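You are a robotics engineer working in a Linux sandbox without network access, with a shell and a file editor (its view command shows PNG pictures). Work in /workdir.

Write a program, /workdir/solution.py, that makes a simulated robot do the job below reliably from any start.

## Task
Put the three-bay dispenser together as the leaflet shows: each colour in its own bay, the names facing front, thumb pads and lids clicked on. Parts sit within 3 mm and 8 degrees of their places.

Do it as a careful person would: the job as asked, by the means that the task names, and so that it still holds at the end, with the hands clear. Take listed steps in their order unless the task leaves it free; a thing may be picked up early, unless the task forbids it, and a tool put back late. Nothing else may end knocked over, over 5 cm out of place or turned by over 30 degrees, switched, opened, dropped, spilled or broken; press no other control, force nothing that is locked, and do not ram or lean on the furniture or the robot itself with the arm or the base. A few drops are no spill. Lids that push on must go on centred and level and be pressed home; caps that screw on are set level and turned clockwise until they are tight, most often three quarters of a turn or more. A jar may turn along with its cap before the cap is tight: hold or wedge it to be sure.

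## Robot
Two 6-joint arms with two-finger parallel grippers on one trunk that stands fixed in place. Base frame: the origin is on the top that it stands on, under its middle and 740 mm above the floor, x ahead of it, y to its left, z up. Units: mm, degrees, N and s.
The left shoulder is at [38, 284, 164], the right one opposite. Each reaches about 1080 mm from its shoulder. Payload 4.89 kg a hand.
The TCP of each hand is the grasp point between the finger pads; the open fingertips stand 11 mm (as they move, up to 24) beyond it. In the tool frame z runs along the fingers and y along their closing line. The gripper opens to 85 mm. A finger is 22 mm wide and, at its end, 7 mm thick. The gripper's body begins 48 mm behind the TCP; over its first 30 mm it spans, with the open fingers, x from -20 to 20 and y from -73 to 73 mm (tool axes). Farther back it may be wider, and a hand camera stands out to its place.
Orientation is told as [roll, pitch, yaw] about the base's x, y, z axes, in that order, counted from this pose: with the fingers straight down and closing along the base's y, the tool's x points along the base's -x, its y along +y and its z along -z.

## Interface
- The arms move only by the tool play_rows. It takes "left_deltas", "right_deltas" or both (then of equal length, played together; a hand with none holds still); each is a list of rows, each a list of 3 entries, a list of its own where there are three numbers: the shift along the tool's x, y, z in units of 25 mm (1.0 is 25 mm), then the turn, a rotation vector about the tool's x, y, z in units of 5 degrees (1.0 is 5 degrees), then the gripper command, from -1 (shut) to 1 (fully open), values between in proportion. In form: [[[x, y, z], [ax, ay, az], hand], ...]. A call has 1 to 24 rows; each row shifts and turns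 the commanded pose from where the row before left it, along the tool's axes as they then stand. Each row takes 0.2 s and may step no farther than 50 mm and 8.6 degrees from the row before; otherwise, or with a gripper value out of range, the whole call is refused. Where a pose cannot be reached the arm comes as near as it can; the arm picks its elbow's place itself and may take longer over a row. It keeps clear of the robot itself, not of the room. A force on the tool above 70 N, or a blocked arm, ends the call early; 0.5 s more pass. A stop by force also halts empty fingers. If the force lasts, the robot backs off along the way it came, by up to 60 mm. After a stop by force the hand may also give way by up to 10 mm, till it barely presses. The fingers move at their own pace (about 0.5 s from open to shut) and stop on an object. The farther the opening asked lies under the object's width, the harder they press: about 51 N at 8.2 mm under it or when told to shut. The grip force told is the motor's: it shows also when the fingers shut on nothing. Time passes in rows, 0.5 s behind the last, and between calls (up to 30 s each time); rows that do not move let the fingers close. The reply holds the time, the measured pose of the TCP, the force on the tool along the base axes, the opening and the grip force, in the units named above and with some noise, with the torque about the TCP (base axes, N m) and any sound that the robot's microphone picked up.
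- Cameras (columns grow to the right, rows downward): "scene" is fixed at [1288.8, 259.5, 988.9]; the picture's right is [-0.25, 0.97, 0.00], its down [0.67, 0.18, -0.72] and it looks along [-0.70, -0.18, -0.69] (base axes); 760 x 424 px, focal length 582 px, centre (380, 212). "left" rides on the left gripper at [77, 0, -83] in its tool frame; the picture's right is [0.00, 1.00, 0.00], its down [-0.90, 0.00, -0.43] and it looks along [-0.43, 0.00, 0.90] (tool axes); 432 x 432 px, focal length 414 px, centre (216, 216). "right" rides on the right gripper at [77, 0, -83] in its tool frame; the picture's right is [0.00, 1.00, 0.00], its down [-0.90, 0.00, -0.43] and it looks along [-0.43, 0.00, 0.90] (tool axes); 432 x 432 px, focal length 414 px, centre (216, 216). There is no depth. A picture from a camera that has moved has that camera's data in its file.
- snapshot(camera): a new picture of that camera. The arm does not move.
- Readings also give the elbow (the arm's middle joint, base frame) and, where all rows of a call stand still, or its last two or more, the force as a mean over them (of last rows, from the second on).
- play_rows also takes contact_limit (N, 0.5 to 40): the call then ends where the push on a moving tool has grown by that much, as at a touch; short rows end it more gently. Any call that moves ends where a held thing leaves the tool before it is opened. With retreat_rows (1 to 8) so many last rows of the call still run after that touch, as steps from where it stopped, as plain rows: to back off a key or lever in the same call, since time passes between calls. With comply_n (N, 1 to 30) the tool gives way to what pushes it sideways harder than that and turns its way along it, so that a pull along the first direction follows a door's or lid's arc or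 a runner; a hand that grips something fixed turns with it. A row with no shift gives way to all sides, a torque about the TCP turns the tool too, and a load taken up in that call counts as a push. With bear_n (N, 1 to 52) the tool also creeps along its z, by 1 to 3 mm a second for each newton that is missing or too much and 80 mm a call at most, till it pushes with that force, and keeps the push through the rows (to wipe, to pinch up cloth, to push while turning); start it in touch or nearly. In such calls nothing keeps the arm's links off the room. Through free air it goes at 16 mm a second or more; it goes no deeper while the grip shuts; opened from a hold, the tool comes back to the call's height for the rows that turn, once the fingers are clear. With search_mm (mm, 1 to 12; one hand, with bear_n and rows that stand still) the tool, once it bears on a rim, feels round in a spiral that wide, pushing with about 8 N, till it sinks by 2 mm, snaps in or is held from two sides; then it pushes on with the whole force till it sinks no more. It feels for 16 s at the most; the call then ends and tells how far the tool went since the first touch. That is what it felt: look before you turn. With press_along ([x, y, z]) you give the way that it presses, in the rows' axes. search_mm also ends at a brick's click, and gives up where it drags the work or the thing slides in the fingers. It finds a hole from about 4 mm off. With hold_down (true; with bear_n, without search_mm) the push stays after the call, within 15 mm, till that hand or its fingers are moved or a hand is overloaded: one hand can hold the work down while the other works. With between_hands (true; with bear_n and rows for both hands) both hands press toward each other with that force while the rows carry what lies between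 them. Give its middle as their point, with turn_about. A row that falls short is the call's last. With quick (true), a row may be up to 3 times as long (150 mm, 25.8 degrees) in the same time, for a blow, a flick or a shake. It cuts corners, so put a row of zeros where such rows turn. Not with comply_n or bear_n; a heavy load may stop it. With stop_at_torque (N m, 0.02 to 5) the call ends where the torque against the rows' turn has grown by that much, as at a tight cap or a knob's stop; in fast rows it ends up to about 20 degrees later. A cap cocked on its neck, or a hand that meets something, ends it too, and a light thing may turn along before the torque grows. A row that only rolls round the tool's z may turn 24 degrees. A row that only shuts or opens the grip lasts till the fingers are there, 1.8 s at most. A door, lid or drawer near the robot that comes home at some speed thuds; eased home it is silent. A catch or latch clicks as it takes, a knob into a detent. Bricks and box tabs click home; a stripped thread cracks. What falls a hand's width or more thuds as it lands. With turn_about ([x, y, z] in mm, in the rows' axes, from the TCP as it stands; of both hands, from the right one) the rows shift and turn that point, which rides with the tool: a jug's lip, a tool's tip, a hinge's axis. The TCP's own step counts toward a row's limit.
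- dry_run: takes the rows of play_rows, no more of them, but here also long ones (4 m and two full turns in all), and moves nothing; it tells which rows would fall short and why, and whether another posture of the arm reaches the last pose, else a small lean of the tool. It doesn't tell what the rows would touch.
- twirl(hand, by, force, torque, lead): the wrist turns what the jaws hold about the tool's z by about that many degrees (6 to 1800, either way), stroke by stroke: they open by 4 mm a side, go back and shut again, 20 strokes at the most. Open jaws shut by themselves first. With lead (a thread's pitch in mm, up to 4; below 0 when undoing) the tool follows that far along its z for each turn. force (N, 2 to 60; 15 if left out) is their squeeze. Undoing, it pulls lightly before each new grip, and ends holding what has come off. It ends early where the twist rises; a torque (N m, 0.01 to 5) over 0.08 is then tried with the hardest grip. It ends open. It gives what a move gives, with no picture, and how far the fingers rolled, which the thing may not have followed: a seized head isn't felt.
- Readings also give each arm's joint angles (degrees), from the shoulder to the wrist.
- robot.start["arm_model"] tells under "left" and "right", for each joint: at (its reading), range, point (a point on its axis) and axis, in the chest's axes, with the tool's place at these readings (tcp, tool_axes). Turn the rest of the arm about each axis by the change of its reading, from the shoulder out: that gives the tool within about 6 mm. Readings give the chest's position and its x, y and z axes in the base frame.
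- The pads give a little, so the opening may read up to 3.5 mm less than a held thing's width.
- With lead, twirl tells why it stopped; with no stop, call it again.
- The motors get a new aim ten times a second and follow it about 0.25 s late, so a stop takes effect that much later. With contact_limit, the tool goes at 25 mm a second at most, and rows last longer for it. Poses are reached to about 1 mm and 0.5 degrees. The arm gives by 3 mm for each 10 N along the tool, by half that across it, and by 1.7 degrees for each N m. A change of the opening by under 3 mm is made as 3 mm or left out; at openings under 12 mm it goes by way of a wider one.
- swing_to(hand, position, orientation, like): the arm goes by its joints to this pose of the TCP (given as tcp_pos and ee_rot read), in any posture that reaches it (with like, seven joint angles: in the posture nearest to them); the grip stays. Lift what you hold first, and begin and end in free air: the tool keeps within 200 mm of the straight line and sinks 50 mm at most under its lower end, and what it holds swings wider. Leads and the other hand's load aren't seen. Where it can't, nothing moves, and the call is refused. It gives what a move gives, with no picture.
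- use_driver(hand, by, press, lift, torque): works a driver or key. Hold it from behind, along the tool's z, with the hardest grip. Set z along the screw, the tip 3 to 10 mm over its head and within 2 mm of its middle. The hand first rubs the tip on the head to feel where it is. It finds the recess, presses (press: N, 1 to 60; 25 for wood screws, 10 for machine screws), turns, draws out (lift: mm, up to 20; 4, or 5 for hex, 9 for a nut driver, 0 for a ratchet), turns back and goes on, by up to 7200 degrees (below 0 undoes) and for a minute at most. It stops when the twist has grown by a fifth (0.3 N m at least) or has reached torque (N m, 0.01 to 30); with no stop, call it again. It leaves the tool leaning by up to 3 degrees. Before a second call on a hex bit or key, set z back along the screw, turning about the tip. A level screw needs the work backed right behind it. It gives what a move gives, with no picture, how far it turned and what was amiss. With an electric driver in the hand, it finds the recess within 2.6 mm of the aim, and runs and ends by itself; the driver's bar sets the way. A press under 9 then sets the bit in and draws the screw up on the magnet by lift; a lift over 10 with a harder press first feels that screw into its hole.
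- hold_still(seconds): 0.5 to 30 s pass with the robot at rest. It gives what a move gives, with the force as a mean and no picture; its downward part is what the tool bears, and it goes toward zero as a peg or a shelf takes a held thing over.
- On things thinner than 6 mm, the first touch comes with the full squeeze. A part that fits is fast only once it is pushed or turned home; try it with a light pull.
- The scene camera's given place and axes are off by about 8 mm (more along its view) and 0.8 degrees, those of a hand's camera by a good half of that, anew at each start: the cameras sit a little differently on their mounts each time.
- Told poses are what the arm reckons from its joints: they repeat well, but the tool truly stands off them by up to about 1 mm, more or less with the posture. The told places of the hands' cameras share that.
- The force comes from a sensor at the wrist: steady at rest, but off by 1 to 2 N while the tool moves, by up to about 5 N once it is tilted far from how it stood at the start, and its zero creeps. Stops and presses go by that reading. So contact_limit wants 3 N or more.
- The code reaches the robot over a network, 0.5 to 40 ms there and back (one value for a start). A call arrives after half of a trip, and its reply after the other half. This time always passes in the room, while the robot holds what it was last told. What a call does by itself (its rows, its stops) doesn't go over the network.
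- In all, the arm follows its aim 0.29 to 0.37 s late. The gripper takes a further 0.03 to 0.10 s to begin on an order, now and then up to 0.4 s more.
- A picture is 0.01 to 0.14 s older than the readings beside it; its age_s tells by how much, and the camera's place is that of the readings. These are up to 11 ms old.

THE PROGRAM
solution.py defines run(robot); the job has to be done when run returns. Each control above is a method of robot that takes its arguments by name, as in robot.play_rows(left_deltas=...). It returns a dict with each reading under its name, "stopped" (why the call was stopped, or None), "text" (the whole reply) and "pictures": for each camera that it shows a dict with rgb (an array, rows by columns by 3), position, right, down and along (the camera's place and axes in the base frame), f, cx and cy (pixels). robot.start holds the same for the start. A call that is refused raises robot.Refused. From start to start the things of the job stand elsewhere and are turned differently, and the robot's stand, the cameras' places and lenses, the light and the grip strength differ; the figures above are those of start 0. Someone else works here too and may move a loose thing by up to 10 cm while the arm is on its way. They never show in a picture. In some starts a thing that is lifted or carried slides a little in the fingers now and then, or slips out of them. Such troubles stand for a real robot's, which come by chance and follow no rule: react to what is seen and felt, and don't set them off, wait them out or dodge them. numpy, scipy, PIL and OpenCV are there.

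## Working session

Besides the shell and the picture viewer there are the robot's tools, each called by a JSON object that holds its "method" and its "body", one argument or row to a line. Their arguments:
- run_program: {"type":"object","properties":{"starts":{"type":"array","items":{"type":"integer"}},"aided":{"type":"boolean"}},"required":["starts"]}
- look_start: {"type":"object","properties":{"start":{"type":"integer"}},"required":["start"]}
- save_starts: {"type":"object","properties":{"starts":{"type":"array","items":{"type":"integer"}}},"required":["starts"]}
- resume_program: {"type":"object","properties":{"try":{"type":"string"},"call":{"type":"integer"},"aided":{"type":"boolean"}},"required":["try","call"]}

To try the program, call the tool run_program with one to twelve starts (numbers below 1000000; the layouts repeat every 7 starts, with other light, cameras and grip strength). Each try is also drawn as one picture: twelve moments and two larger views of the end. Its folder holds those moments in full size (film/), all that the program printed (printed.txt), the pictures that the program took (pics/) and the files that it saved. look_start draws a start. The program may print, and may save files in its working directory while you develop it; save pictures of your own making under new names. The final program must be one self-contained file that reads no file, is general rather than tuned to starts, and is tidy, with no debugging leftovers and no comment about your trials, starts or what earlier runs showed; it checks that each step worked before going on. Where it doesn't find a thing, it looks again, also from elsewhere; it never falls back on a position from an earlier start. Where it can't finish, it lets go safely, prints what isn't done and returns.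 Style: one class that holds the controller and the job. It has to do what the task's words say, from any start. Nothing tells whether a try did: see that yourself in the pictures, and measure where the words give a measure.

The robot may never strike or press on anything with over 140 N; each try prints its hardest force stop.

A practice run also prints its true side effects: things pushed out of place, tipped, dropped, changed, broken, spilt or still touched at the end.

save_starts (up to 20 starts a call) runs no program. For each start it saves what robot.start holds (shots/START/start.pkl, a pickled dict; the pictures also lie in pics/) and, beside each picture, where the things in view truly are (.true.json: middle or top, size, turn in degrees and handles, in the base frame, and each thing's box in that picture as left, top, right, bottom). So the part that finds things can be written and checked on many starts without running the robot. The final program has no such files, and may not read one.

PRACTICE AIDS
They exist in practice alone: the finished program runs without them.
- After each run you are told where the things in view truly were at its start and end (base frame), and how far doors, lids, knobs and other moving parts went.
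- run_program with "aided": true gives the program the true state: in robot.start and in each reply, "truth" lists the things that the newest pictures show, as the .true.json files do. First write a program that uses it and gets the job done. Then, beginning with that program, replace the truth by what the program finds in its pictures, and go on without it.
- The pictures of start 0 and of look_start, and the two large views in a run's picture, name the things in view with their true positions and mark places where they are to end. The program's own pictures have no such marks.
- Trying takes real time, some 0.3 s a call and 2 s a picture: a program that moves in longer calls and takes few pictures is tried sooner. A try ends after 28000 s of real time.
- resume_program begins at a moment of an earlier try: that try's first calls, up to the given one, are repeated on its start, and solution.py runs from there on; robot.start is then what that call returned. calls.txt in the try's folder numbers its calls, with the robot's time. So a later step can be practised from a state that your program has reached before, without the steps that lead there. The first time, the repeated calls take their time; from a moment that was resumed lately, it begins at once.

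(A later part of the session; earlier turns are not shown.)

View /tmp/m.png

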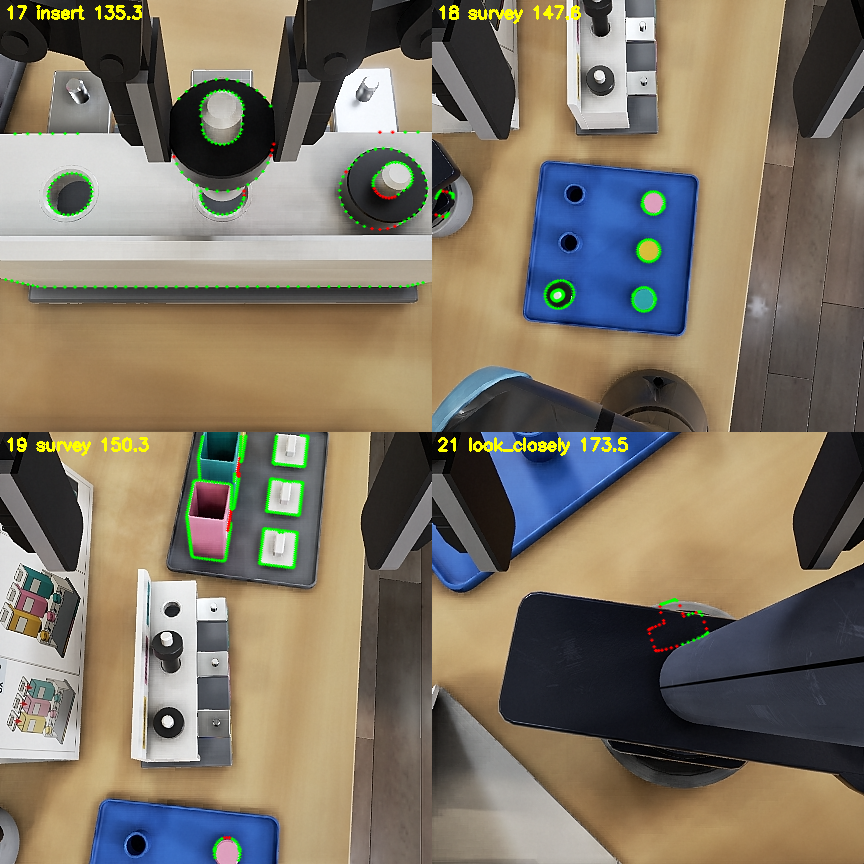

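```bash
cd /workdir && wc -l src/*.py && cat build.sh && cat src/a_geometry.py
```

```text
  387 src/a_geometry.py
   49 src/b_pictures.py
  129 src/c_motion.py
  184 src/d_seeing.py
  215 src/e_finding.py
  290 src/f_job.py
 1254 total
#!/bin/bash
# ./build.sh [extra files appended for development]
cd /workdir; cat src/a_* src/b_* src/c_* src/d_* src/e_* src/f_* "$@" > solution.py; python3 -m py_compile solution.py && wc -l solution.py; rm -rf __pycache__
"""Puts the three-bay dispenser together with the right arm and its hand camera.

Things are modelled as groups of convex solids. The same models serve to find
things in pictures, to measure their poses and to keep the hand clear of them.
Poses are 4 x 4 matrices in the base frame; units are mm, degrees and N.
A step that goes wrong raises RuntimeError; the table is then surveyed afresh.
"""
from itertools import permutations, product
from types import SimpleNamespace as Record

import cv2
import numpy as np
from scipy.spatial.transform import Rotation

UP = np.array([0.0, 0.0, 1.0])
FINGERS_DOWN = np.diag([-1.0, 1.0, -1.0, 1.0])
COLOURS = ("yellow", "pink", "teal")


# ---- Poses ----

def shift(x=0.0, y=0.0, z=0.0):
    pose = np.eye(4)
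    pose[:3, 3] = x, y, z
    return pose


def turn(x=0.0, y=0.0, z=0.0):
    """The pose turned by a rotation vector."""
    pose = np.eye(4)
    pose[:3, :3] = cv2.Rodrigues(np.radians([x, y, z], dtype=float))[0]
    return pose


def inverse(pose):
    return np.linalg.inv(pose)


def carry(pose, points):
    return np.asarray(points) @ pose[:3, :3].T + pose[:3, 3]


def change(start, goal):
    """The shift and the rotation vector that lead from start to goal, in the axes of start."""
    pose = inverse(start) @ goal
    return pose[:3, 3], Rotation.from_matrix(pose[:3, :3]).as_rotvec(degrees=True)


def apart(one, other):
    """The distance and the angle between two poses."""
    return np.linalg.norm(change(one, other), axis=1)


def lean(pose):
    """The angle between a pose's z axis and the vertical."""
    return np.degrees(np.arccos(np.clip(pose[2, 2], -1, 1)))


def yaw(pose):
    return np.degrees(np.arctan2(pose[1, 0] - pose[0, 1], pose[0, 0] + pose[1, 1]))


def unit(vectors):
    return vectors / (np.linalg.norm(vectors, axis=-1, keepdims=True) + 1e-12)


def ramp(values, low, high):
    return np.clip((values - low) / (high - low), 0, 1)


# ---- Solids ----

def disc(radius):
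    angles = np.radians(np.arange(0, 360, 12))
    return radius * np.c_[np.cos(angles), np.sin(angles)]


def oblong(width, depth, corner=0.0):
    signs = np.array([[1, 1], [-1, 1], [-1, -1], [1, -1]])
    if not corner:
        return signs * [width / 2, depth / 2]
    angles = np.radians(90 * np.arange(4)[:, None] + [10, 45, 80])
    arcs = corner * np.stack([np.cos(angles), np.sin(angles)], -1)
    return (arcs + (signs * [width / 2 - corner, depth / 2 - corner])[:, None]).reshape(-1, 2)


def solid(colour, outline, heights, scales=1.0, at=(0, 0), pitch=3.5, printed=False):
    """A convex solid lofted from an outline: its face planes and points along its edges.

    A colour of None marks a solid whose edges are of no use in pictures.
    """
    count, levels = len(outline), len(heights)
    scales = np.broadcast_to(scales, levels)
    rings = np.array([np.c_[outline * s + at, np.full(count, z)] for z, s in zip(heights, scales)])
    ahead = np.roll(rings, -1, axis=1)
    sides = unit(np.cross(ahead[:-1] - rings[:-1], rings[1:] - rings[:-1])).reshape(-1, 3)
    normals = np.vstack([sides, -UP, UP])
    offsets = (rings.reshape(-1, 3) @ normals.T).max(0)
    faces = np.arange(len(sides)).reshape(-1, count)
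    stacked = np.vstack([np.full(count, len(sides)), faces, np.full(count, len(sides) + 1)])
    starts = np.vstack([*rings, *rings[:-1]])
    spans = np.vstack([*(ahead - rings), *(rings[1:] - rings[:-1])])
    pairs = np.c_[np.r_[stacked[:-1].ravel(), faces.ravel()],
                  np.r_[stacked[1:].ravel(), np.roll(faces, 1, axis=1).ravel()]]
    shares = np.maximum(1, np.linalg.norm(spans, axis=1) // pitch).astype(int)
    edge = np.repeat(np.arange(len(spans)), shares)
    along = np.concatenate([(np.arange(n) + 0.5) / n for n in shares])
    middle = rings.mean((0, 1))
    return Record(colour=colour, printed=printed, normals=normals, offsets=offsets, corners=rings.reshape(-1, 3),
                  middle=middle, radius=np.linalg.norm(rings - middle, axis=2).max(), pairs=pairs[edge],
                  points=starts[edge] + spans[edge] * along[:, None], tangents=unit(spans[edge]))


def block(colour, xs, ys, zs, **more):
    return solid(colour, oblong(np.ptp(xs), np.ptp(ys)), zs, at=(np.mean(xs), np.mean(ys)), **more)


def placed(body, pose):
    """A copy of a solid, moved by a pose."""
    normals = body.normals @ pose[:3, :3].T
    return Record(**{**vars(body), "normals": normals, "offsets": body.offsets + normals @ pose[:3, 3],
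                     "corners": carry(pose, body.corners), "middle": carry(pose, body.middle),
                     "points": carry(pose, body.points), "tangents": body.tangents @ pose[:3, :3].T})


def thing(kind, solids, pose=None, colour=None):
    corners = np.vstack([body.corners for body in solids])
    return Record(kind=kind, colour=colour, solids=solids, pose=pose, corners=corners,
                  points=np.vstack([body.points for body in solids]), middle=(corners.min(0) + corners.max(0)) / 2)


def posed(item, pose):
    return Record(**{**vars(item), "pose": pose})


def centre(item):
    return carry(item.pose, item.middle)


def resting(item, attitude, level):
    """The pose in which a thing of this attitude rests on a level, with its middle over the origin."""
    return shift(*-carry(attitude, item.middle)[:2], level - carry(attitude, item.corners)[:, 2].min()) @ attitude


def first_hits(eye, rays, things):
    """For each ray from the eye: the solid that it meets first (or None) and how far off."""
    met, depth = np.full(len(rays), None), np.full(len(rays), np.inf)
    for item in things:
        origin, local = carry(inverse(item.pose), eye), rays @ item.pose[:3, :3]
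        for body in item.solids:
            toward = body.middle - origin
            near = np.flatnonzero((local @ toward) ** 2 > toward @ toward - body.radius ** 2)
            if not len(near):
                continue
            slope = local[near] @ body.normals.T + 1e-12
            crossing = (body.offsets - body.normals @ origin) / slope
            enter = np.where(slope < 0, crossing, -np.inf).max(1)
            leave = np.where(slope > 0, crossing, np.inf).min(1)
            hit = (enter < leave) & (enter > 0) & (enter < depth[near])
            met[near[hit]], depth[near[hit]] = body, enter[hit]
    return met, depth


def gap(points, things, enough):
    """The least distance from the points to the things, or `enough` if there is more."""
    for item in things:
        local = carry(inverse(item.pose), points)
        local = local[((local > item.corners.min(0) - enough) & (local < item.corners.max(0) + enough)).all(1)]
        for body in item.solids if len(local) else ():
            enough = min(enough, (local @ body.normals.T - body.offsets).max(1).min())
    return enough


def headroom(points, things, floor):
    """How far the points must rise to pass well above a floor and above the things."""
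    rise = max(0, floor + 10 - points[:, 2].min())
    while gap(points + (rise - 10) * UP, things, 7) < 7:
        rise += 8
    return rise


# ---- The things of the job ----

# The frame's x runs along the bays and its front is -y. Parts stand on their own z = 0.
BAYS = (-70.0, 0.0, 70.0)
HOLE_Y, STUD_Y = 12.8, -39.2
ROUND = range(0, 360, 30)

# The parts, in the leaflet's order.
#   seat: y and z in the frame;  spins: turns about its axis that leave the part the same;
#   grips: width and heading of the fingers;  band: the heights between which they take it;
#   lead: from how far above its seat it can touch;  hover: y and z from the seat, for the last look;
#   push: the force that it gets while gripped;  falls: lean and roll in which it can come to lie;
#   hollow: height, outward sign and outline of an opening, and how much larger the rim around it is.
PARTS = {
    "pump": Record(seat=(HOLE_Y, 38), spins=ROUND, grips=[(33.4, a) for a in ROUND], band=(45, 54), lead=42,
                   hover=(0, 50), push=8, clicks=False, falls=[(77, 0)], hollow=None),
    "pad": Record(seat=(STUD_Y, 76.5), spins=ROUND, grips=[(30, a) for a in ROUND], band=(3.5, 16), lead=11,
                  hover=(-28, 25), push=18, clicks=True, falls=[(90, 0)], hollow=(0, -1, disc(3.5), 3)),
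    "chamber": Record(seat=(HOLE_Y, 92), spins=[0], grips=[(50.5, 0), (50.5, 180), (58.6, 90), (58.6, 270)],
                      band=(72, 88), lead=13, hover=(-4, 34), push=14, clicks=False, falls=[(90, 0), (90, 90)],
                      hollow=(100, 1, oblong(44, 36, 18), 1.35)),
    "lid": Record(seat=(HOLE_Y, 185), spins=[0, 180], grips=[(14, 0), (14, 180)], band=(12.5, 23), lead=8,
                  hover=(0, 26), push=22, clicks=True, falls=[], hollow=None),
}


def frame_solids(colours):
    solids = [block(None, (-115, 115), (-57.5, 57.5), (0, 12), pitch=10),
              block("white", (-108, 108), (38.5, 49.1), (12, 111.4), pitch=6),
              block("white", (-108.2, 108.2), (-17.5, 38.5), (68, 78.3), pitch=6),
              block("white", (-108.2, -102.3), (-17.5, 38.5), (12, 68), pitch=6),
              block("white", (102.3, 108.2), (-17.5, 38.5), (12, 68), pitch=6)]
    for x, colour in zip(BAYS, colours):
        solids += [solid("black", disc(10.1), (78.2, 78.4), at=(x, HOLE_Y)),
                   block(colour, (x - 27.7, x + 27.7), (38.4, 39), (91, 103.2), printed=True),
                   block(None, (x - 16, x + 16), (-55, -17.5), (68, 76), pitch=10),
                   solid(None, oblong(8, 8), (76, 86), at=(x, STUD_Y))]
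    return solids


def make_part(kind, colour):
    if kind == "pump":
        solids = [solid(None, disc(9.5), (0, 10, 41), (0.4, 1, 1)),
                  solid("black", disc(16.7), (41, 54)),
                  solid("white", disc(6.1), (54, 64, 66), (1, 1, 0.75))]
    elif kind == "pad":
        solids = [solid(colour, disc(15), (0, 14.6, 17), (1, 1, 0.86))]
    elif kind == "chamber":
        solids = [solid(colour, oblong(58.6, 50.5, 4.2), (0, 1, 97.8, 100), (0.98, 1, 1, 0.92)),
                  block("not " + colour, (-24, 24), (-25.4, -24), (48.4, 75.6), printed=True)]
    else:
        solids = [solid("white", oblong(50.7, 43.3, 2), (0, 7)),
                  solid("white", oblong(58, 50, 2.3), (7, 10.2)),
                  solid("white", oblong(36, 14, 3), (10.2, 22, 25), (1, 1, 0.8))]
    return thing(kind, solids, colour=colour)


def make_sleeve(pump):
    """The sleeve in which a pump stands on its tray."""
    return thing("sleeve", [solid(None, disc(14.5), (0, 32))], at_height(pump.pose, 0))


def make_leaflet():
    return thing("leaflet", [placed(block("white", (-210, 210), (0, 4), (0, 303), pitch=12), turn(x=-30))])


def rests(item, level=3.0, fallen=False):
    """The poses in which a thing can stand, or lie after a fall, over the origin."""
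    spec = PARTS.get(item.kind)
    if fallen:
        attitudes = [turn(z=a) @ turn(y=tip) @ turn(z=roll) for tip, roll in spec.falls for a in range(0, 360, 12)]
    elif spec:
        attitudes = [turn(z=a) for a in ([0] if spec.spins is ROUND else range(0, 180, 10))]
    else:
        attitudes = [turn(z=a) for a in range(0, 360, 6)]
    return [resting(item, attitude, level) for attitude in attitudes]


def look_alikes(part):
    """The poses in which a part would have the same contour as it has now."""
    if not PARTS[part.kind].hollow:
        return [part.pose]
    flips = [turn(), turn(y=180)] + ([turn(z=180), turn(x=180)] if part.kind == "chamber" else [])
    return [part.pose @ shift(*part.middle) @ flip @ shift(*-part.middle) for flip in flips]


def mismatch(item, one, other):
    """The distance and the angle between two poses of a thing, as far as they make a difference."""
    spins = PARTS[item.kind].spins if item.kind in PARTS else [0]
    angle = lean(inverse(one) @ other) if spins is ROUND else min(apart(one, other @ turn(z=a))[1] for a in spins)
    return np.linalg.norm(carry(one, item.middle) - carry(other, item.middle)), angle


def alike(item, one, other, distance=15, angle=30):
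    return np.less(mismatch(item, one, other), (distance, angle)).all()


# ---- The hand and the arm ----

def finger_reach(opening):
    """How far the fingertips stand beyond the TCP."""
    return np.interp(opening, (0, 30, 50, 70, 85), (24.3, 23.8, 21.4, 16.5, 11))


def make_hand(opening, pose=None):
    """The gripper with its camera and wrist, in the tool frame."""
    tip, half = finger_reach(opening), opening / 2
    solids = [block("black", (-20, 20), (-45, 45), (-75, -48), pitch=9),
              block("black", (-38, 38), (-45, 45), (-150, -70), pitch=9),
              block("black", (38, 98), (-25, 25), (-118, -98), pitch=9),
              block("black", (62, 98), (-25, 25), (-98, -84), pitch=9),
              block("black", (-55, -38), (-20, 20), (-121, -83), pitch=9),
              solid("black", oblong(90, 90, 40), (-260, -150), pitch=20)]
    for side in (-1, 1):
        solids += [block("black", (-11, 11), side * np.array([half, half + 8]), (tip - 38, tip), pitch=5),
                   block("black", (-14, 14), side * np.array([half + 7, half + 20]), (tip - 48, tip - 22), pitch=6),
                   block("black", (-20, 20), side * np.array([half + 4, half + 31]), (-75, tip - 48), pitch=8)]
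    return thing("hand", solids, pose)


def grasps(part):
    """The ways to take a part: the tool's pose in the part's frame, the width, and the tilt from its axis."""
    spec = PARTS[part.kind]
    (low, top), height = spec.band, part.corners[:, 2].max()
    tilts = [*range(-60, 61, 10), *([*range(75, 286, 15)] if spec.hollow else [])]
    for (width, heading), tilt in product(spec.grips, tilts):
        across, along = abs(np.sin(np.radians(tilt))), np.cos(np.radians(tilt))
        if abs(along) < 0.4:
            level, depth = height / 2, 5
        else:
            level, depth = top if along > 0 else height - top, (top - low - 11 * across) / abs(along)
        pose = turn(z=heading) @ shift(z=level) @ turn(y=tilt) @ FINGERS_DOWN @ shift(z=depth - finger_reach(width))
        yield Record(pose=pose, width=width, tilt=tilt)


def tool_pose(reply, side):
    pose = shift(*reply[f"{side}_tcp_pos"])
    pose[:3, :3] = Rotation.from_euler("xyz", reply[f"{side}_ee_rot"], degrees=True).as_matrix()
    return pose @ FINGERS_DOWN


def make_arm(start, side):
    model, chest = start["arm_model"][side], np.array(start["chest position"])
    turning = np.ptp(model["range"], axis=1) > 1
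    at, limits, points, axes = (np.array(model[key], float)[turning] for key in ("at", "range", "point", "axis"))
    return Record(rest=at, limits=limits, points=points + chest, axes=unit(axes), tool=tool_pose(start, side))


def forward(arm, angles):
    """The tool's pose at these joint angles, with a point on each joint's axis and that axis."""
    pose, points, axes = np.eye(4), [], []
    for point, axis, angle in zip(arm.points, arm.axes, angles - arm.rest):
        points.append(carry(pose, point))
        axes.append(pose[:3, :3] @ axis)
        pose = pose @ shift(*point) @ turn(*axis * angle) @ shift(*-point)
    return pose @ arm.tool, np.array(points), np.array(axes)


def bearing(arm, point):
    return np.degrees(np.arctan2(*(point[:2] - arm.points[0, :2])[::-1]))


def joint_angles(arm, goal):
    """The joint angles that bring the tool to a pose in the arm's usual posture, or None."""
    angles = arm.rest.copy()
    swing = bearing(arm, goal[:3, 3]) - bearing(arm, arm.tool[:3, 3])
    angles[0] += swing * arm.axes[0, 2]
    angles[5] += (yaw(goal @ inverse(arm.tool)) - swing) * arm.axes[5, 2]
    for _ in range(25):
        pose, points, axes = forward(arm, angles)
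        offset, rotation = np.array(change(pose, goal)) @ pose[:3, :3].T
        error = np.r_[offset, 200 * np.radians(rotation)]
        if np.linalg.norm(error) < 1:
            return np.r_[angles[:5], (angles[5] + 180) % 360 - 180]
        slopes = np.c_[np.cross(axes, pose[:3, 3] - points), 200 * axes]
        step = np.degrees(np.linalg.solve(slopes @ slopes.T + 100 * np.eye(6), slopes @ error))
        angles += step * min(1, 20 / np.abs(step).max())
    return None


def strain(arm, angles):
    """A cost that grows toward the joints' limits and toward a stretched elbow."""
    if angles is None:
        return np.inf
    margins = np.r_[angles - arm.limits[:, 0], arm.limits[:, 1] - angles, angles[2] - 25]
    return np.inf if margins.min() < 4 else 3 * (ramp(margins, 25, 4) ** 2).sum()


def paced(poses, step):
    """Poses a row apart along a chain of poses, with half steps at both ends."""
    changes = [change(one, other) for one, other in zip(poses, poses[1:])]
    lengths = [max(np.linalg.norm(offset) / step, np.linalg.norm(rotation) / 8) for offset, rotation in changes]
    marks = np.r_[0, np.cumsum(np.add(lengths, 1e-6))]
    count = int(np.ceil(marks[-1]))
    places = np.interp((np.arange(count) + 0.5) / count * marks[-1], marks, np.arange(len(marks)))
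    return [poses[int(p)] @ shift(*p % 1 * changes[int(p)][0]) @ turn(*p % 1 * changes[int(p)][1])
            for p in places] + [poses[-1]]


def rows_through(poses, opening):
    changes = (change(one, other) for one, other in zip(poses, poses[1:]))
    return [[(offset / 25).tolist(), (rotation / 5).tolist(), opening / 42.5 - 1] for offset, rotation in changes]


def at_height(pose, height):
    return shift(z=height - pose[2, 3]) @ pose
```

```bash
cd /workdir && cat src/b_pictures.py src/c_motion.py
```

```text
# ---- Pictures ----

# For each colour: its hue, how far that may stray, and the saturations between which it begins to count.
TINTS = {"yellow": (46, 22, 0.4, 0.8), "pink": (330, 32, 0.05, 0.22), "teal": (178, 22, 0.2, 0.45)}


def white_balance(pictures):
    """Channel gains that make the whitest things in the pictures neutral."""
    pixels = np.vstack([np.reshape(picture["rgb"], (-1, 3)) for picture in pictures]).astype(np.float32)
    pixels = pixels[pixels.max(1) < 250]
    white = pixels[pixels.min(1) >= np.percentile(pixels.min(1), 97)].mean(0)
    return np.clip(white.mean() / white, 0.88, 1.12)


def colour_maps(image):
    """For each colour a picture that is high where that colour shows."""
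    hue, saturation, value = cv2.split(cv2.cvtColor(cv2.GaussianBlur(image, (0, 0), 0.8), cv2.COLOR_RGB2HSV))
    chroma = saturation * value
    maps = {"white": np.log(np.maximum(value - chroma, 0.25) / 0.25) * ramp(saturation, 0.5, 0.25),
            "black": np.log(0.7 / np.clip(value + chroma, 0.1, 0.7))}
    for colour, (middle, width, pale, full) in TINTS.items():
        off = np.abs((hue - middle + 180) % 360 - 180)
        pure = ramp(off, width + 10, width) * ramp(saturation, pale, full) * np.log1p(chroma / 0.02) / 5
        maps[colour] = pure * (0.7 + 0.5 * value) + 0.4 * ramp(off, width + 40, width + 10) * ramp(chroma, 0, 0.12)
        maps["not " + colour] = -maps[colour]
    return maps


def sample(image, pixels):
    """The picture's values at a two-dimensional array of pixel positions."""
    return cv2.remap(image, pixels.astype(np.float32), None, cv2.INTER_LINEAR, borderMode=cv2.BORDER_REPLICATE)


def camera_pose(picture):
    left, _, right = np.linalg.svd(np.c_[picture["right"], picture["down"], picture["along"]])
    pose = shift(*picture["position"])
    pose[:3, :3] = left @ right
    return pose


def make_view(picture, hand, gains):
    raw = np.asarray(picture["rgb"], np.float32) / 255
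    image = np.minimum(raw * gains / gains.min(), 1).astype(np.float32)
    lab = cv2.cvtColor(image, cv2.COLOR_RGB2Lab)
    return Record(told=camera_pose(picture), f=picture["f"], centre=np.array([picture["cx"], picture["cy"]]) - 0.5,
                  size=np.array(raw.shape[1::-1]), lab=cv2.GaussianBlur(lab, (0, 0), 0.7),
                  maps=colour_maps(image), picture=picture, hand=hand, found={})


# ---- The controller ----

# Places on the table that the camera is aimed at in a survey; the first three are always looked at.
SWEEP = ((230, -190), (390, 30), (560, 270), (420, 200), (600, 60), (200, -20), (440, -190), (700, 330), (380, 400))
MOST_SETBACKS = 24


class Assembler:
    def __init__(self, robot):
        self.robot = robot
        self.arm = make_arm(robot.start, "right")
        self.held, self.clicked = None, False
        self.note(robot.start)
        self.aim, self.home, self.opening = self.tool, shift(z=60) @ self.tool, 85
        self.mount = inverse(self.tool) @ camera_pose(robot.start["pictures"]["right"])
        self.mount_error, self.gains = np.eye(4), None
        self.frame, self.leaflet, self.colours = None, None, [None] * 3
        self.seats = [Record(kind=kind, bay=bay, part=None, pose=None, tries=0) for kind in PARTS for bay in range(3)]
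        self.loose, self.sleeves, self.spots, self.false_places, self.failed_tools = [], [], [], [], []

    def around(self, *without):
        """The known things, but for these and the held one."""
        return [item for item in (self.frame, self.leaflet, *self.sleeves, *self.loose)
                if item and not any(item is other for other in (self.held, *without))]

    # ---- Moving ----

    def note(self, reply):
        self.clicked |= "snap" in str(reply.get("heard"))
        if "right_tcp_pos" in reply:
            self.tool = tool_pose(reply, "right")
            self.force = np.array(reply["right_ft_force"])
            self.width = reply["right_gripper_width"]
        if self.held:
            self.held.pose = self.tool @ self.held.hold

    def play(self, poses, **options):
        """Lead the tool through poses. Returns False if it was stopped on the way."""
        rows = rows_through([self.aim, *poses], self.opening)
        for first in range(0, len(rows), 24):
            reply = self.robot.play_rows(right_deltas=rows[first:first + 24], **options)
            self.note(reply)
            stopped = reply["stopped"] or ""
            self.aim = self.tool if stopped else poses[:first + 24][-1]
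            if self.held and ("left the tool" in stopped or self.width < self.held.width - 6):
                kind, self.held = self.held.kind, None
                raise RuntimeError(f"the {kind} slipped out of the fingers")
            if stopped:
                return False
        return True

    def glide(self, *legs, step=45, **options):
        """Go through free air along chains of poses. Returns whether the end was reached."""
        self.aim, poses = self.tool, [self.tool]
        for leg in legs:
            chain = [poses[-1], *leg]
            if len(leg) > 1 or apart(*chain).max() > 0.1:
                poses += paced(chain, step)
        if not self.play(poses[1:], **options):
            raise RuntimeError("the hand met something")
        return np.all(apart(self.tool, poses[-1]) < (8, 4))

    def move(self, *legs, **options):
        if not self.glide(*legs, **options):
            raise RuntimeError("the arm fell short")

    def settle(self, goal):
        """Go a short way and trim what is left."""
        for _ in range(3):
            if np.all(apart(self.tool, goal) < (0.45, 0.4)):
                break
            self.move([goal], step=12)

    def set_fingers(self, opening):
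        self.opening = opening
        self.play([self.aim])

    def passable(self, poses):
        """Ask the robot whether the tool can go through these poses."""
        try:
            reply = self.robot.dry_run(right_deltas=rows_through([self.tool, *poses], self.opening))
        except self.robot.Refused:
            return False
        return "fall short" not in reply["text"]

    def route(self, goal, floor=45):
        """A way from above the tool to above a goal that clears a floor and all known things, or None."""
        first, last = joint_angles(self.arm, self.tool), joint_angles(self.arm, goal)
        if first is None or last is None:
            return None
        points = make_hand(max(self.width, self.opening)).points
        if self.held:
            points = np.vstack([points, carry(self.held.hold, self.held.points)])
        way = [self.tool, *(forward(self.arm, angles)[0] for angles in np.linspace(first, last, 41)[1:-1]), goal]
        heights = np.array([pose[2, 3] + headroom(carry(pose, points), self.around(), floor) for pose in way])
        heights = np.minimum(np.maximum.accumulate(heights), np.maximum.accumulate(heights[::-1])[::-1])
        shares = np.linspace(0, 1, len(way))
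        heights = (heights - 300 * np.abs(shares - shares[:, None])).max(1)
        for arch in (0, 60, 140):
            raised = [at_height(pose, z) for pose, z in zip(way, heights + arch * np.sin(np.pi * shares))]
            if self.passable([*raised[::2], goal]):
                return raised
        return None

    def travel(self, goal, way=None):
        """Go up, across and down; where there is no direct way, go by way of the home pose."""
        for target in (goal, goal, self.home, goal):
            way = way or self.route(target)
            if way and self.glide(way[:1], way[1:]) and target is goal:
                self.move([goal])
                return
            way = None
        raise RuntimeError("the arm finds no way to where it should go")

    def go_home(self):
        self.travel(self.home.copy(), self.route(self.home, floor=120))

    def park_left_arm(self):
        """Raise the left hand and draw it back over its own base, out of the right arm's way."""
        arm = make_arm(self.robot.start, "left")
        angles = arm.rest.copy()
        angles[1:4] = -18, 48, 30
        raised = at_height(arm.tool, max(480, arm.tool[2, 3]))
        rows = rows_through([arm.tool, *paced([arm.tool, raised], 45), *paced([raised, forward(arm, angles)[0]], 45)], 85)
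        for first in range(0, len(rows), 24):
            if self.robot.play_rows(left_deltas=rows[first:first + 24])["stopped"]:
                raise RuntimeError("the left arm could not be drawn back")
```

```bash
cd /workdir && cat src/d_seeing.py src/e_finding.py
```

```text
    # ---- Measuring things in pictures ----

    def snap(self):
        reply = self.robot.snapshot(camera="right")
        self.note(reply)
        gains = np.ones(3) if self.gains is None else self.gains
        return make_view(reply["pictures"]["right"], make_hand(self.width, self.tool), gains)

    def camera(self, view):
        return view.told @ self.mount_error

    def project(self, view, points):
        local = carry(inverse(self.camera(view)), points)
        return local[..., :2] / np.maximum(local[..., 2:], 1) * view.f + view.centre

    def rays(self, view, pixels):
        return unit(np.c_[(pixels - view.centre) / view.f, np.ones(len(pixels))]) @ self.camera(view)[:3, :3].T

    def in_sight(self, view, item):
        """What can hide a thing in a picture."""
        return [view.hand, *self.around(item), *([self.held] if self.held and self.held is not item else [])]

    def outline(self, view, item, others=()):
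        """The points of a thing's edges at which its colour should end in this picture."""
        eye = self.camera(view)[:3, 3]
        local_eye = carry(inverse(item.pose), eye)
        rows, owners = [], []
        for body in item.solids:
            if body.colour:
                facing = body.normals @ local_eye > body.offsets
                rim = facing[body.pairs[:, 0]] != facing[body.pairs[:, 1]]
                points = body.points[rim]
                rows.append([points, points + body.tangents[rim], np.broadcast_to(body.middle, points.shape)])
                owners += [body] * len(points)
        places = carry(item.pose, np.concatenate(rows, axis=1))
        pixels, ahead, middles = self.project(view, places)
        normals = unit(ahead - pixels) @ [[0, 1], [-1, 0]]
        normals *= np.sign((normals * (pixels - middles)).sum(1, keepdims=True))
        probes = self.rays(view, np.vstack([pixels - 1.5 * normals, pixels + 2 * normals]))
        met, depth = first_hits(eye, probes, [item, *others])
        ends = [inner is own and not (outer and outer.colour == own.colour)
                for own, inner, outer in zip(owners, *met.reshape(2, -1))]
        behind = depth[len(owners):] - np.linalg.norm(places[0] - eye, axis=1)
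        keep = np.array(ends, bool) & (behind > -8) & (pixels > 3).all(1) & (pixels < view.size - 4).all(1)
        colours = np.array([body.colour for body in owners])
        return Record(points=places[0][keep], pixels=pixels[keep], normals=normals[keep], colours=colours[keep],
                      view=view)

    @staticmethod
    def contrast(outline, offsets, span):
        """How clearly each outline point's colour ends at each of the pixel offsets (0 to 1)."""
        pixels = outline.pixels[:, None].astype(np.float32) + offsets
        across = (span * outline.normals[:, None]).astype(np.float32)
        drop = np.zeros(pixels.shape[:2], np.float32)
        for colour in set(outline.colours):
            own, image = outline.colours == colour, outline.view.maps[colour]
            drop[own] = sample(image, pixels[own] - across[own]) - sample(image, pixels[own] + across[own])
        return ramp(drop, 0.05, 0.3)

    def find_edges(self, outline, reach):
        """For each outline point, the offset of the picture's edge along its normal, and whether there is one."""
        if not len(outline.points):
            return np.zeros(0), np.zeros(0, bool)
        steps = np.arange(-reach - 1.5, reach + 1.6, 0.5)
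        offsets = outline.normals[:, None] * steps[:, None]
        sideways = (outline.normals @ [[0, 1], [-1, 0]])[:, None]
        profile = sum(sample(outline.view.lab, outline.pixels[:, None] + offsets + k * sideways) for k in (-1, 0, 1))
        slope = np.linalg.norm(profile[:, 2:] - profile[:, :-2], axis=2) / 3
        before, here, after = slope[:, :-2], slope[:, 1:-1], slope[:, 2:]
        steps = steps[2:-2]
        merit = ((here >= before) & (here > after) & (here > 1.5)) * np.sqrt(here) * np.exp(-(steps / reach) ** 2)
        merit *= self.contrast(outline, offsets[:, 2:-2], 2.5) * (self.contrast(outline, offsets[:, 2:-2], 1) > 0)
        best = np.arange(len(merit)), merit.argmax(1)
        fraction = (before - after)[best] / np.minimum((before - 2 * here + after)[best], -1e-6) / 4
        return steps[best[1]] + np.clip(fraction, -0.5, 0.5), merit[best] > 0.3

    def borne_out(self, item, view):
        """For each point of a thing's outline, whether the picture has a fitting edge there."""
        offsets, found = self.find_edges(self.outline(view, item, self.in_sight(view, item)), 2.5)
        return found & (np.abs(offsets) < 1.8)

    def support(self, item, view):
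        """The share of a thing's outline that a picture bears out; a thing mostly hidden gets little."""
        borne = self.borne_out(item, view)
        return borne.sum() / max(len(borne), 28)

    def fit(self, item, views, spread, axes=None, reaches=(9, 5, 3, 2, 2), mount=1e-6):
        """Move a thing until its outline lies on the pictures' edges.

        spread is how far it may be off, along and about the given axes (the base's by default).
        With mount = 1 the camera's place on the hand is corrected too.
        """
        pivot = np.eye(4) if axes is None else axes.copy()
        stiffness = np.r_[np.maximum(spread, 0.01), mount * np.array([5, 5, 5, 0.5, 0.5, 0.5]), 0.3] ** -2.0
        total = np.zeros(13)
        for reach in reaches:
            pivot[:3, 3] = centre(item)
            slopes, errors = [], []
            for view in views:
                camera, outline = self.camera(view), self.outline(view, item, self.in_sight(view, item))
                offsets, found = self.find_edges(outline, reach)
                local = carry(inverse(camera), outline.points)
                inward = (outline.normals * local[:, :2]).sum(1) / local[:, 2]
                by_camera = np.c_[outline.normals, -inward] * view.f / local[:, 2:]
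                by_pivot = by_camera @ camera[:3, :3].T @ pivot[:3, :3]
                levers = carry(inverse(pivot), outline.points)
                slopes.append(np.c_[by_pivot, np.radians(np.cross(levers, by_pivot)), -by_camera,
                                    -np.radians(np.cross(local, by_camera)), np.ones(len(local))][found])
                errors.append(offsets[found] - total[12])
            slopes, errors, step = np.vstack(slopes), np.concatenate(errors), np.zeros(13)
            for scale in (reach, reach / 2, reach / 4, reach / 4):
                weighted = slopes.T / (1 + ((errors - slopes @ step) / scale) ** 2)
                step = np.linalg.solve(weighted @ slopes + np.diag(stiffness), weighted @ errors - stiffness * total)
            total += step
            item.pose = pivot @ shift(*step[:3]) @ turn(*step[3:6]) @ inverse(pivot) @ item.pose
            self.mount_error = self.mount_error @ shift(*step[6:9]) @ turn(*step[9:12])

    def guesses(self, view, item, poses, count, near=None):
        """The likeliest poses of a thing in a picture, from the poses in which it can rest over the origin."""
        plain = thing(item.kind, [body for body in item.solids if not body.printed])
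        eye, height = self.camera(view)[:3, 3], carry(poses[0], item.middle)[2]
        size = max(60, np.ptp(item.corners, axis=0).max() * 0.4)
        moves = np.array(list(product(np.linspace(-0.55, 0.55, 23) * size, repeat=2)))

        def best_move(cell, pose):
            pixels = self.project(view, np.r_[cell, height] + [[0, 0, 0], [1, 0, 0], [0, 1, 0]])
            per_mm = pixels[1:] - pixels[0]
            outline = self.outline(view, posed(plain, shift(*cell) @ pose))
            if len(outline.points) < 20:
                return 0, pose
            span = max(2.5, size / 24 * np.linalg.norm(per_mm, axis=1).max())
            contrast = self.contrast(outline, (moves @ per_mm).astype(np.float32), span)
            groups = [contrast[outline.colours == colour] for colour in set(outline.colours)]
            scores = np.exp(np.average([np.log((g.sum(0) + 1) / (len(g) + 8)) for g in groups], axis=0,
                                       weights=[np.sqrt(len(g)) for g in groups]))
            return scores.max(), shift(*cell + moves[scores.argmax()]) @ pose

        if near is None:
            colour = next(body.colour for body in plain.solids if body.colour)
            rows, columns = np.nonzero(cv2.erode(view.maps[colour], np.ones((3, 3)))[::2, ::2] > 0.42)
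            rays = self.rays(view, 2.0 * np.c_[columns, rows])
            rays = rays[rays[:, 2] < -0.4]
            places = (eye + rays * (height - eye[2]) / rays[:, 2:])[:, :2]
            places = places[np.linalg.norm(places - self.arm.points[0, :2], axis=1) < 1100]
            cells, sizes = np.unique(size * np.round(places / size), axis=0, return_counts=True)
            cells = sorted(cells[sizes > 3], key=lambda cell: -max(best_move(cell, p)[0] for p in poses[::4]))
        else:
            rays = unit(near - eye)
            cells = (eye + rays * (height - eye[2]) / rays[2])[:2] + size * np.vstack([oblong(1, 1), (0, 0)])
        chosen = []
        for score, pose in sorted((best_move(cell, pose) for cell in cells[:9] for pose in poses),
                                  key=lambda entry: -entry[0]):
            if score > 0.3 and len(chosen) < count and not any(alike(item, pose, other) for other in chosen):
                chosen.append(pose)
        return chosen

    def hollowness(self, part, view):
        """Positive if a part's opening shows dark where it should be, negative if that end looks shut."""
        if not PARTS[part.kind].hollow:
            return 0
        level, outward, opening, rim = PARTS[part.kind].hollow
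        rings = np.array([np.c_[opening * scale, np.full(len(opening), level)] for scale in (0.5, 0.75, 1, rim)])
        rings, eye = carry(part.pose, rings), self.camera(view)[:3, 3]
        toward = eye - rings[2]
        hidden = first_hits(eye, -unit(toward), self.in_sight(view, part))[1] < np.linalg.norm(toward, axis=1)
        if hidden.any() or outward * unit(toward[0]) @ part.pose[:3, 2] < 0.3:
            return 0
        light = sample(view.lab, self.project(view, rings))[..., 0] + 5
        return np.clip(0.75 - np.percentile(light[:3], 15) / np.percentile(light[2:], 85), -0.2, 0.2) * 5

    def judge(self, part, views):
        """Note how much speaks for a part's pose: edges that are there, less those that are not, and its opening.

        The part may shift a little for each picture, since the camera's place is not known exactly.
        """
        part.likeness, part.supports = 0, []
        for view in views:
            copy = posed(part, part.pose)
            self.fit(copy, [view], (0.3, 0.3, 0.3, 0, 0, 0), reaches=(4, 2))
            borne = self.borne_out(copy, view)
            part.likeness += (2 * borne - 1).sum() + 25 * self.hollowness(copy, view)
            part.supports.append(borne.sum() / max(len(borne), 28))
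        return part

    # ---- Finding things ----

    def look_pose(self, target, heading, elevation, distance):
        """The tool pose at which the camera looks at a point."""
        sight = shift(*target) @ turn(z=heading) @ turn(y=elevation - 90) @ FINGERS_DOWN @ turn(z=90)
        return sight @ shift(z=-distance) @ inverse(self.mount)

    def look_closely(self, item, views, distance):
        """Look at a thing from where much of it shows, and from another side than in the earlier views."""
        hand, options = make_hand(self.opening), []
        earlier = [unit(view.told[:3, 3] - centre(item)) for view in views]
        for heading, elevation in product(yaw(item.pose) + np.arange(0, 360, 30), (52, 66, 80)):
            tool = self.look_pose(centre(item), heading, elevation, distance)
            angles = joint_angles(self.arm, tool)
            if np.isinf(strain(self.arm, angles)) or gap(carry(tool, hand.points), self.around(), 30) < 30:
                continue
            view = Record(told=tool @ self.mount, f=414, centre=np.full(2, 216), size=np.full(2, 432))
            shown = len(self.outline(view, item, [posed(hand, tool), *self.around(item)]).points)
            novelty = min([0.7] + [np.linalg.norm(unit(view.told[:3, 3] - centre(item)) - way) for way in earlier])
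            effort = 1 + apart(self.tool, tool)[1] / 900 + strain(self.arm, angles) / 5
            options.append((shown * novelty / effort, tool))
        for _, tool in sorted(options, key=lambda option: -option[0])[:20]:
            way = self.route(tool)
            if way:
                self.travel(tool, way)
                return self.snap()
        raise RuntimeError(f"there is no place from which to look at the {item.kind}")

    def survey(self, least):
        """Look over the table from at least so many places, and from more until all that is needed is found."""
        self.opening, views, framed = 85, [], False
        believed, self.loose = self.loose, []
        for spot in SWEEP:
            radius = np.linalg.norm(spot - self.arm.points[0, :2])
            tool = self.look_pose((*spot, 0), bearing(self.arm, np.array(spot)),
                                  np.interp(radius, (290, 560, 850), (85, 72, 65)), 570)
            way = self.route(tool, floor=120)
            if not way:
                continue
            self.travel(tool, way)
            views.append(self.snap())
            if len(views) < least and spot != SWEEP[-1]:
                continue
            if self.gains is None:
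                self.gains = white_balance([view.picture for view in views])
                views = [make_view(view.picture, view.hand, self.gains) for view in views]
            if not framed and self.find_frame(views):
                framed = True
                if not self.leaflet:
                    self.find_leaflet(views)
            if framed and self.find_parts(views, believed):
                return
        if not framed:
            raise RuntimeError("the frame was not found")

    def sightings(self, item, views, poses, count):
        """Fitted copies of a thing at its likeliest places in the pictures, the best supported first."""
        key, found = (item.kind, item.colour, lean(poses[0]) > 10), []
        for view in views:
            if key not in view.found:
                view.found[key] = [posed(item, pose) for pose in self.guesses(view, item, poses, count)]
                for copy in view.found[key]:
                    self.fit(copy, [view], (8, 8, 0, 0, 0, 8), reaches=(7, 4, 2, 2))
            for copy in view.found[key]:
                pixels = self.project(view, carry(copy.pose, copy.corners))
                inside = ((pixels > 0) & (pixels < view.size)).all(1).mean()
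                found.append((self.support(copy, view) * np.sqrt(inside), copy))
        return sorted(found, key=lambda entry: -entry[0])

    def find_leaflet(self, views):
        """Find the leaflet, so as to keep clear of it; it seldom shows whole in one picture."""
        model, best = make_leaflet(), 15
        for leaflet in [posed(model, pose) for view in views for pose in self.guesses(view, model, rests(model, 0), 8)]:
            self.fit(leaflet, views, (20, 20, 0, 0, 0, 6), reaches=(14, 9, 5, 3, 2))
            score = sum((2 * self.borne_out(leaflet, view) - 1).sum() for view in views)
            if score > best:
                found, best = leaflet, score
        self.leaflet = found if best > 15 else None

    def build_frame(self, pose, without=None):
        """Model the frame and the parts seated in it as one thing."""
        self.frame = thing("frame", frame_solids(self.colours) + [
            placed(body, seat.pose) for seat in self.seats if seat.part and seat is not without
            for body in seat.part.solids], pose)

    def find_frame(self, views):
        """Find the frame, measure it from close by, and with it the camera's place on the hand."""
        if self.frame:
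            before = self.frame.pose
            self.fit(self.frame, views, (3, 3, 0, 0, 0, 1))
            still = max(self.support(self.frame, view) for view in views) > 0.6
            still, self.frame.pose = still and alike(self.frame, before, self.frame.pose, 2.5, 1), before
            if still:
                return True
        self.build_frame(None)
        model, self.frame = self.frame, None
        for _, self.frame in self.sightings(model, views, rests(model, 0), 3)[:3]:
            close, mount_error, first = [], self.mount_error, self.colours[0] is None
            for distance in (320, 320, 300, 220) if first else (380, 340):
                close.append(self.look_closely(self.frame, close, distance))
                self.fit(self.frame, close, (10, 10, 0, 0, 0, 5), reaches=(14, 9, 6, 4, 3, 2, 2),
                         mount=1 if first and len(close) > 1 else 1e-6)
                if self.support(self.frame, close[-1]) < 0.35:
                    break
            else:
                if not first or self.read_bays(close):
                    self.mount_error = mount_error
                    self.fit(self.frame, close, (10, 10, 0, 0, 0, 5), reaches=(14, 9, 6, 4, 3, 2, 2, 2),
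                             mount=1 if first else 1e-6)
                    return True
            self.mount_error = mount_error
        self.frame = None
        return False

    def read_bays(self, views):
        """Tell each bay's colour from its label on the frame's wall."""
        facing = max(views, key=lambda view: view.told[:3, 2] @ self.frame.pose[:3, 1])
        labels = [[(bay + x, 38.4, z) for x in range(-24, 25, 3) for z in (94, 97, 100)] for bay in BAYS]
        pixels = self.project(facing, carry(self.frame.pose, labels))
        shown = {colour: sample(facing.maps[colour], pixels).mean(1) for colour in COLOURS}
        order = max(permutations(COLOURS), key=lambda order: sum(shown[c][bay] for bay, c in enumerate(order)))
        if min(shown[colour][bay] for bay, colour in enumerate(order)) < 0.3:
            return False
        self.colours = order
        self.build_frame(self.frame.pose)
        return True

    def wanted(self, seat):
        return seat.kind, self.colours[seat.bay] if seat.kind in ("pad", "chamber") else None

    def find_parts(self, views, believed):
        """Look for a loose part for each empty seat. Returns whether none is missing."""
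        needs = [self.wanted(seat) for seat in self.seats if not seat.part]
        self.loose = []
        for need in sorted(set(needs), key=lambda need: (need[0] != "chamber", str(need))):
            model, count = make_part(*need), needs.count(need)
            found = [(max(self.support(part, view) for view in views), part)
                     for part in believed if (part.kind, part.colour) == need]
            found += self.sightings(model, views, rests(model), 6 + count)
            if PARTS[model.kind].falls and len(self.best_of(found, count, 0.8)) < count:
                found += [(0.85 * support, part)
                          for support, part in self.sightings(model, views, rests(model, fallen=True), 6)]
            self.loose += self.best_of(found, count, 0.45)
        if not self.sleeves:
            self.sleeves = [make_sleeve(part) for part in self.loose if part.kind == "pump" and lean(part.pose) < 1]
        if not self.spots:
            self.spots = [centre(part)[:2] for part in self.loose if part.kind in ("chamber", "lid")]
        return len(self.loose) == len(needs)

    def best_of(self, found, count, least):
        """The best supported sightings that are of different things; places found empty before count less."""
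        def trust(entry):
            support, part = entry
            return support * 0.75 ** sum(np.linalg.norm(centre(part) - place) < 12 for place in self.false_places)

        chosen = []
        for entry in sorted(found, key=trust, reverse=True):
            if trust(entry) >= least and all(np.linalg.norm(centre(entry[1]) - centre(c)) > 28 for c in chosen):
                chosen.append(entry[1])
        return chosen[:count]

    def examine(self, part):
        """Measure a loose part from several sides, until it is plain how it stands or lies."""
        views, poses, level = [], [part.pose], max(3, carry(part.pose, part.corners)[:, 2].min())
        while len(views) < 4:
            views.append(self.look_closely(part, views, 200 + 0.7 * np.ptp(part.corners[:, 2])))
            poses += self.guesses(views[-1], part, rests(part, level), 3, centre(part))
            ranked = self.rank(part, poses, views)
            if PARTS[part.kind].falls and min(ranked[0].supports) < 0.8:
                poses += self.guesses(views[-1], part, rests(part, fallen=True), 5, centre(part))
                ranked = self.rank(part, poses, views)
            best, poses = ranked[0], []
            for copy in ranked:
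                if len(poses) < 3 and not any(alike(part, *pair) for pair in product(poses, look_alikes(copy))):
                    poses.append(copy.pose)
            part.pose = best.pose
            rivals = [copy for copy in ranked if not alike(part, copy.pose, best.pose, 10, 7)]
            lead = best.likeness - rivals[0].likeness if rivals else np.inf
            if max(best.supports) < 0.4:
                break
            if len(views) > 1 and sorted(best.supports)[-2] > 0.55 and (lead > 20 or len(views) == 4):
                return
        self.false_places.append(centre(part))
        raise RuntimeError(f"the {part.kind} could not be made out where it was expected")

    def rank(self, part, poses, views):
        """Fit a part from each of these poses; returns judged copies of it, the likeliest first."""
        plain, ranked = thing(part.kind, [body for body in part.solids if not body.printed]), []
        known, self.loose = self.loose, [other for other in self.loose if other is not part]
        for pose in poses:
            if ranked and any(np.linalg.norm(carry(pose, part.middle) - centre(other)) < 25 for other in self.loose):
                continue
            upright = min(lean(pose), 180 - lean(pose)) < 1
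            copies = [posed(plain, pose)]
            self.fit(copies[0], views, (8, 8, 2 * len(views), 0, 0, 8), reaches=(12, 7, 4, 2, 2))
            if not upright or min(self.judge(copies[0], views).supports) < 0.7:
                copies.append(posed(plain, copies[0].pose))
                self.fit(copies[1], views, (6, 6, 6, 8, 8, 8), reaches=(14, 9, 6, 4, 3, 2, 2))
            for handicap, copy in zip((0, 12 * upright * len(views)), copies):
                for alias in look_alikes(copy):
                    ranked.append(self.judge(posed(part, alias), views))
                    ranked[-1].likeness -= handicap
        self.loose = known
        return sorted(ranked, key=lambda copy: -copy.likeness)

    def follow(self, item, view, spread, axes=None, most=(6, 6)):
        """Refine a thing's pose from one picture. Returns False, and leaves the pose, if it is seen to be gone."""
        before = item.pose
        self.fit(item, [view], spread, axes, reaches=(12, 8, 5, 3, 2, 2))
        borne = self.borne_out(item, view)
        if borne.sum() >= 0.45 * len(borne) - 4 and alike(item, before, item.pose, *most):
            return True
        item.pose = before
        return False
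```

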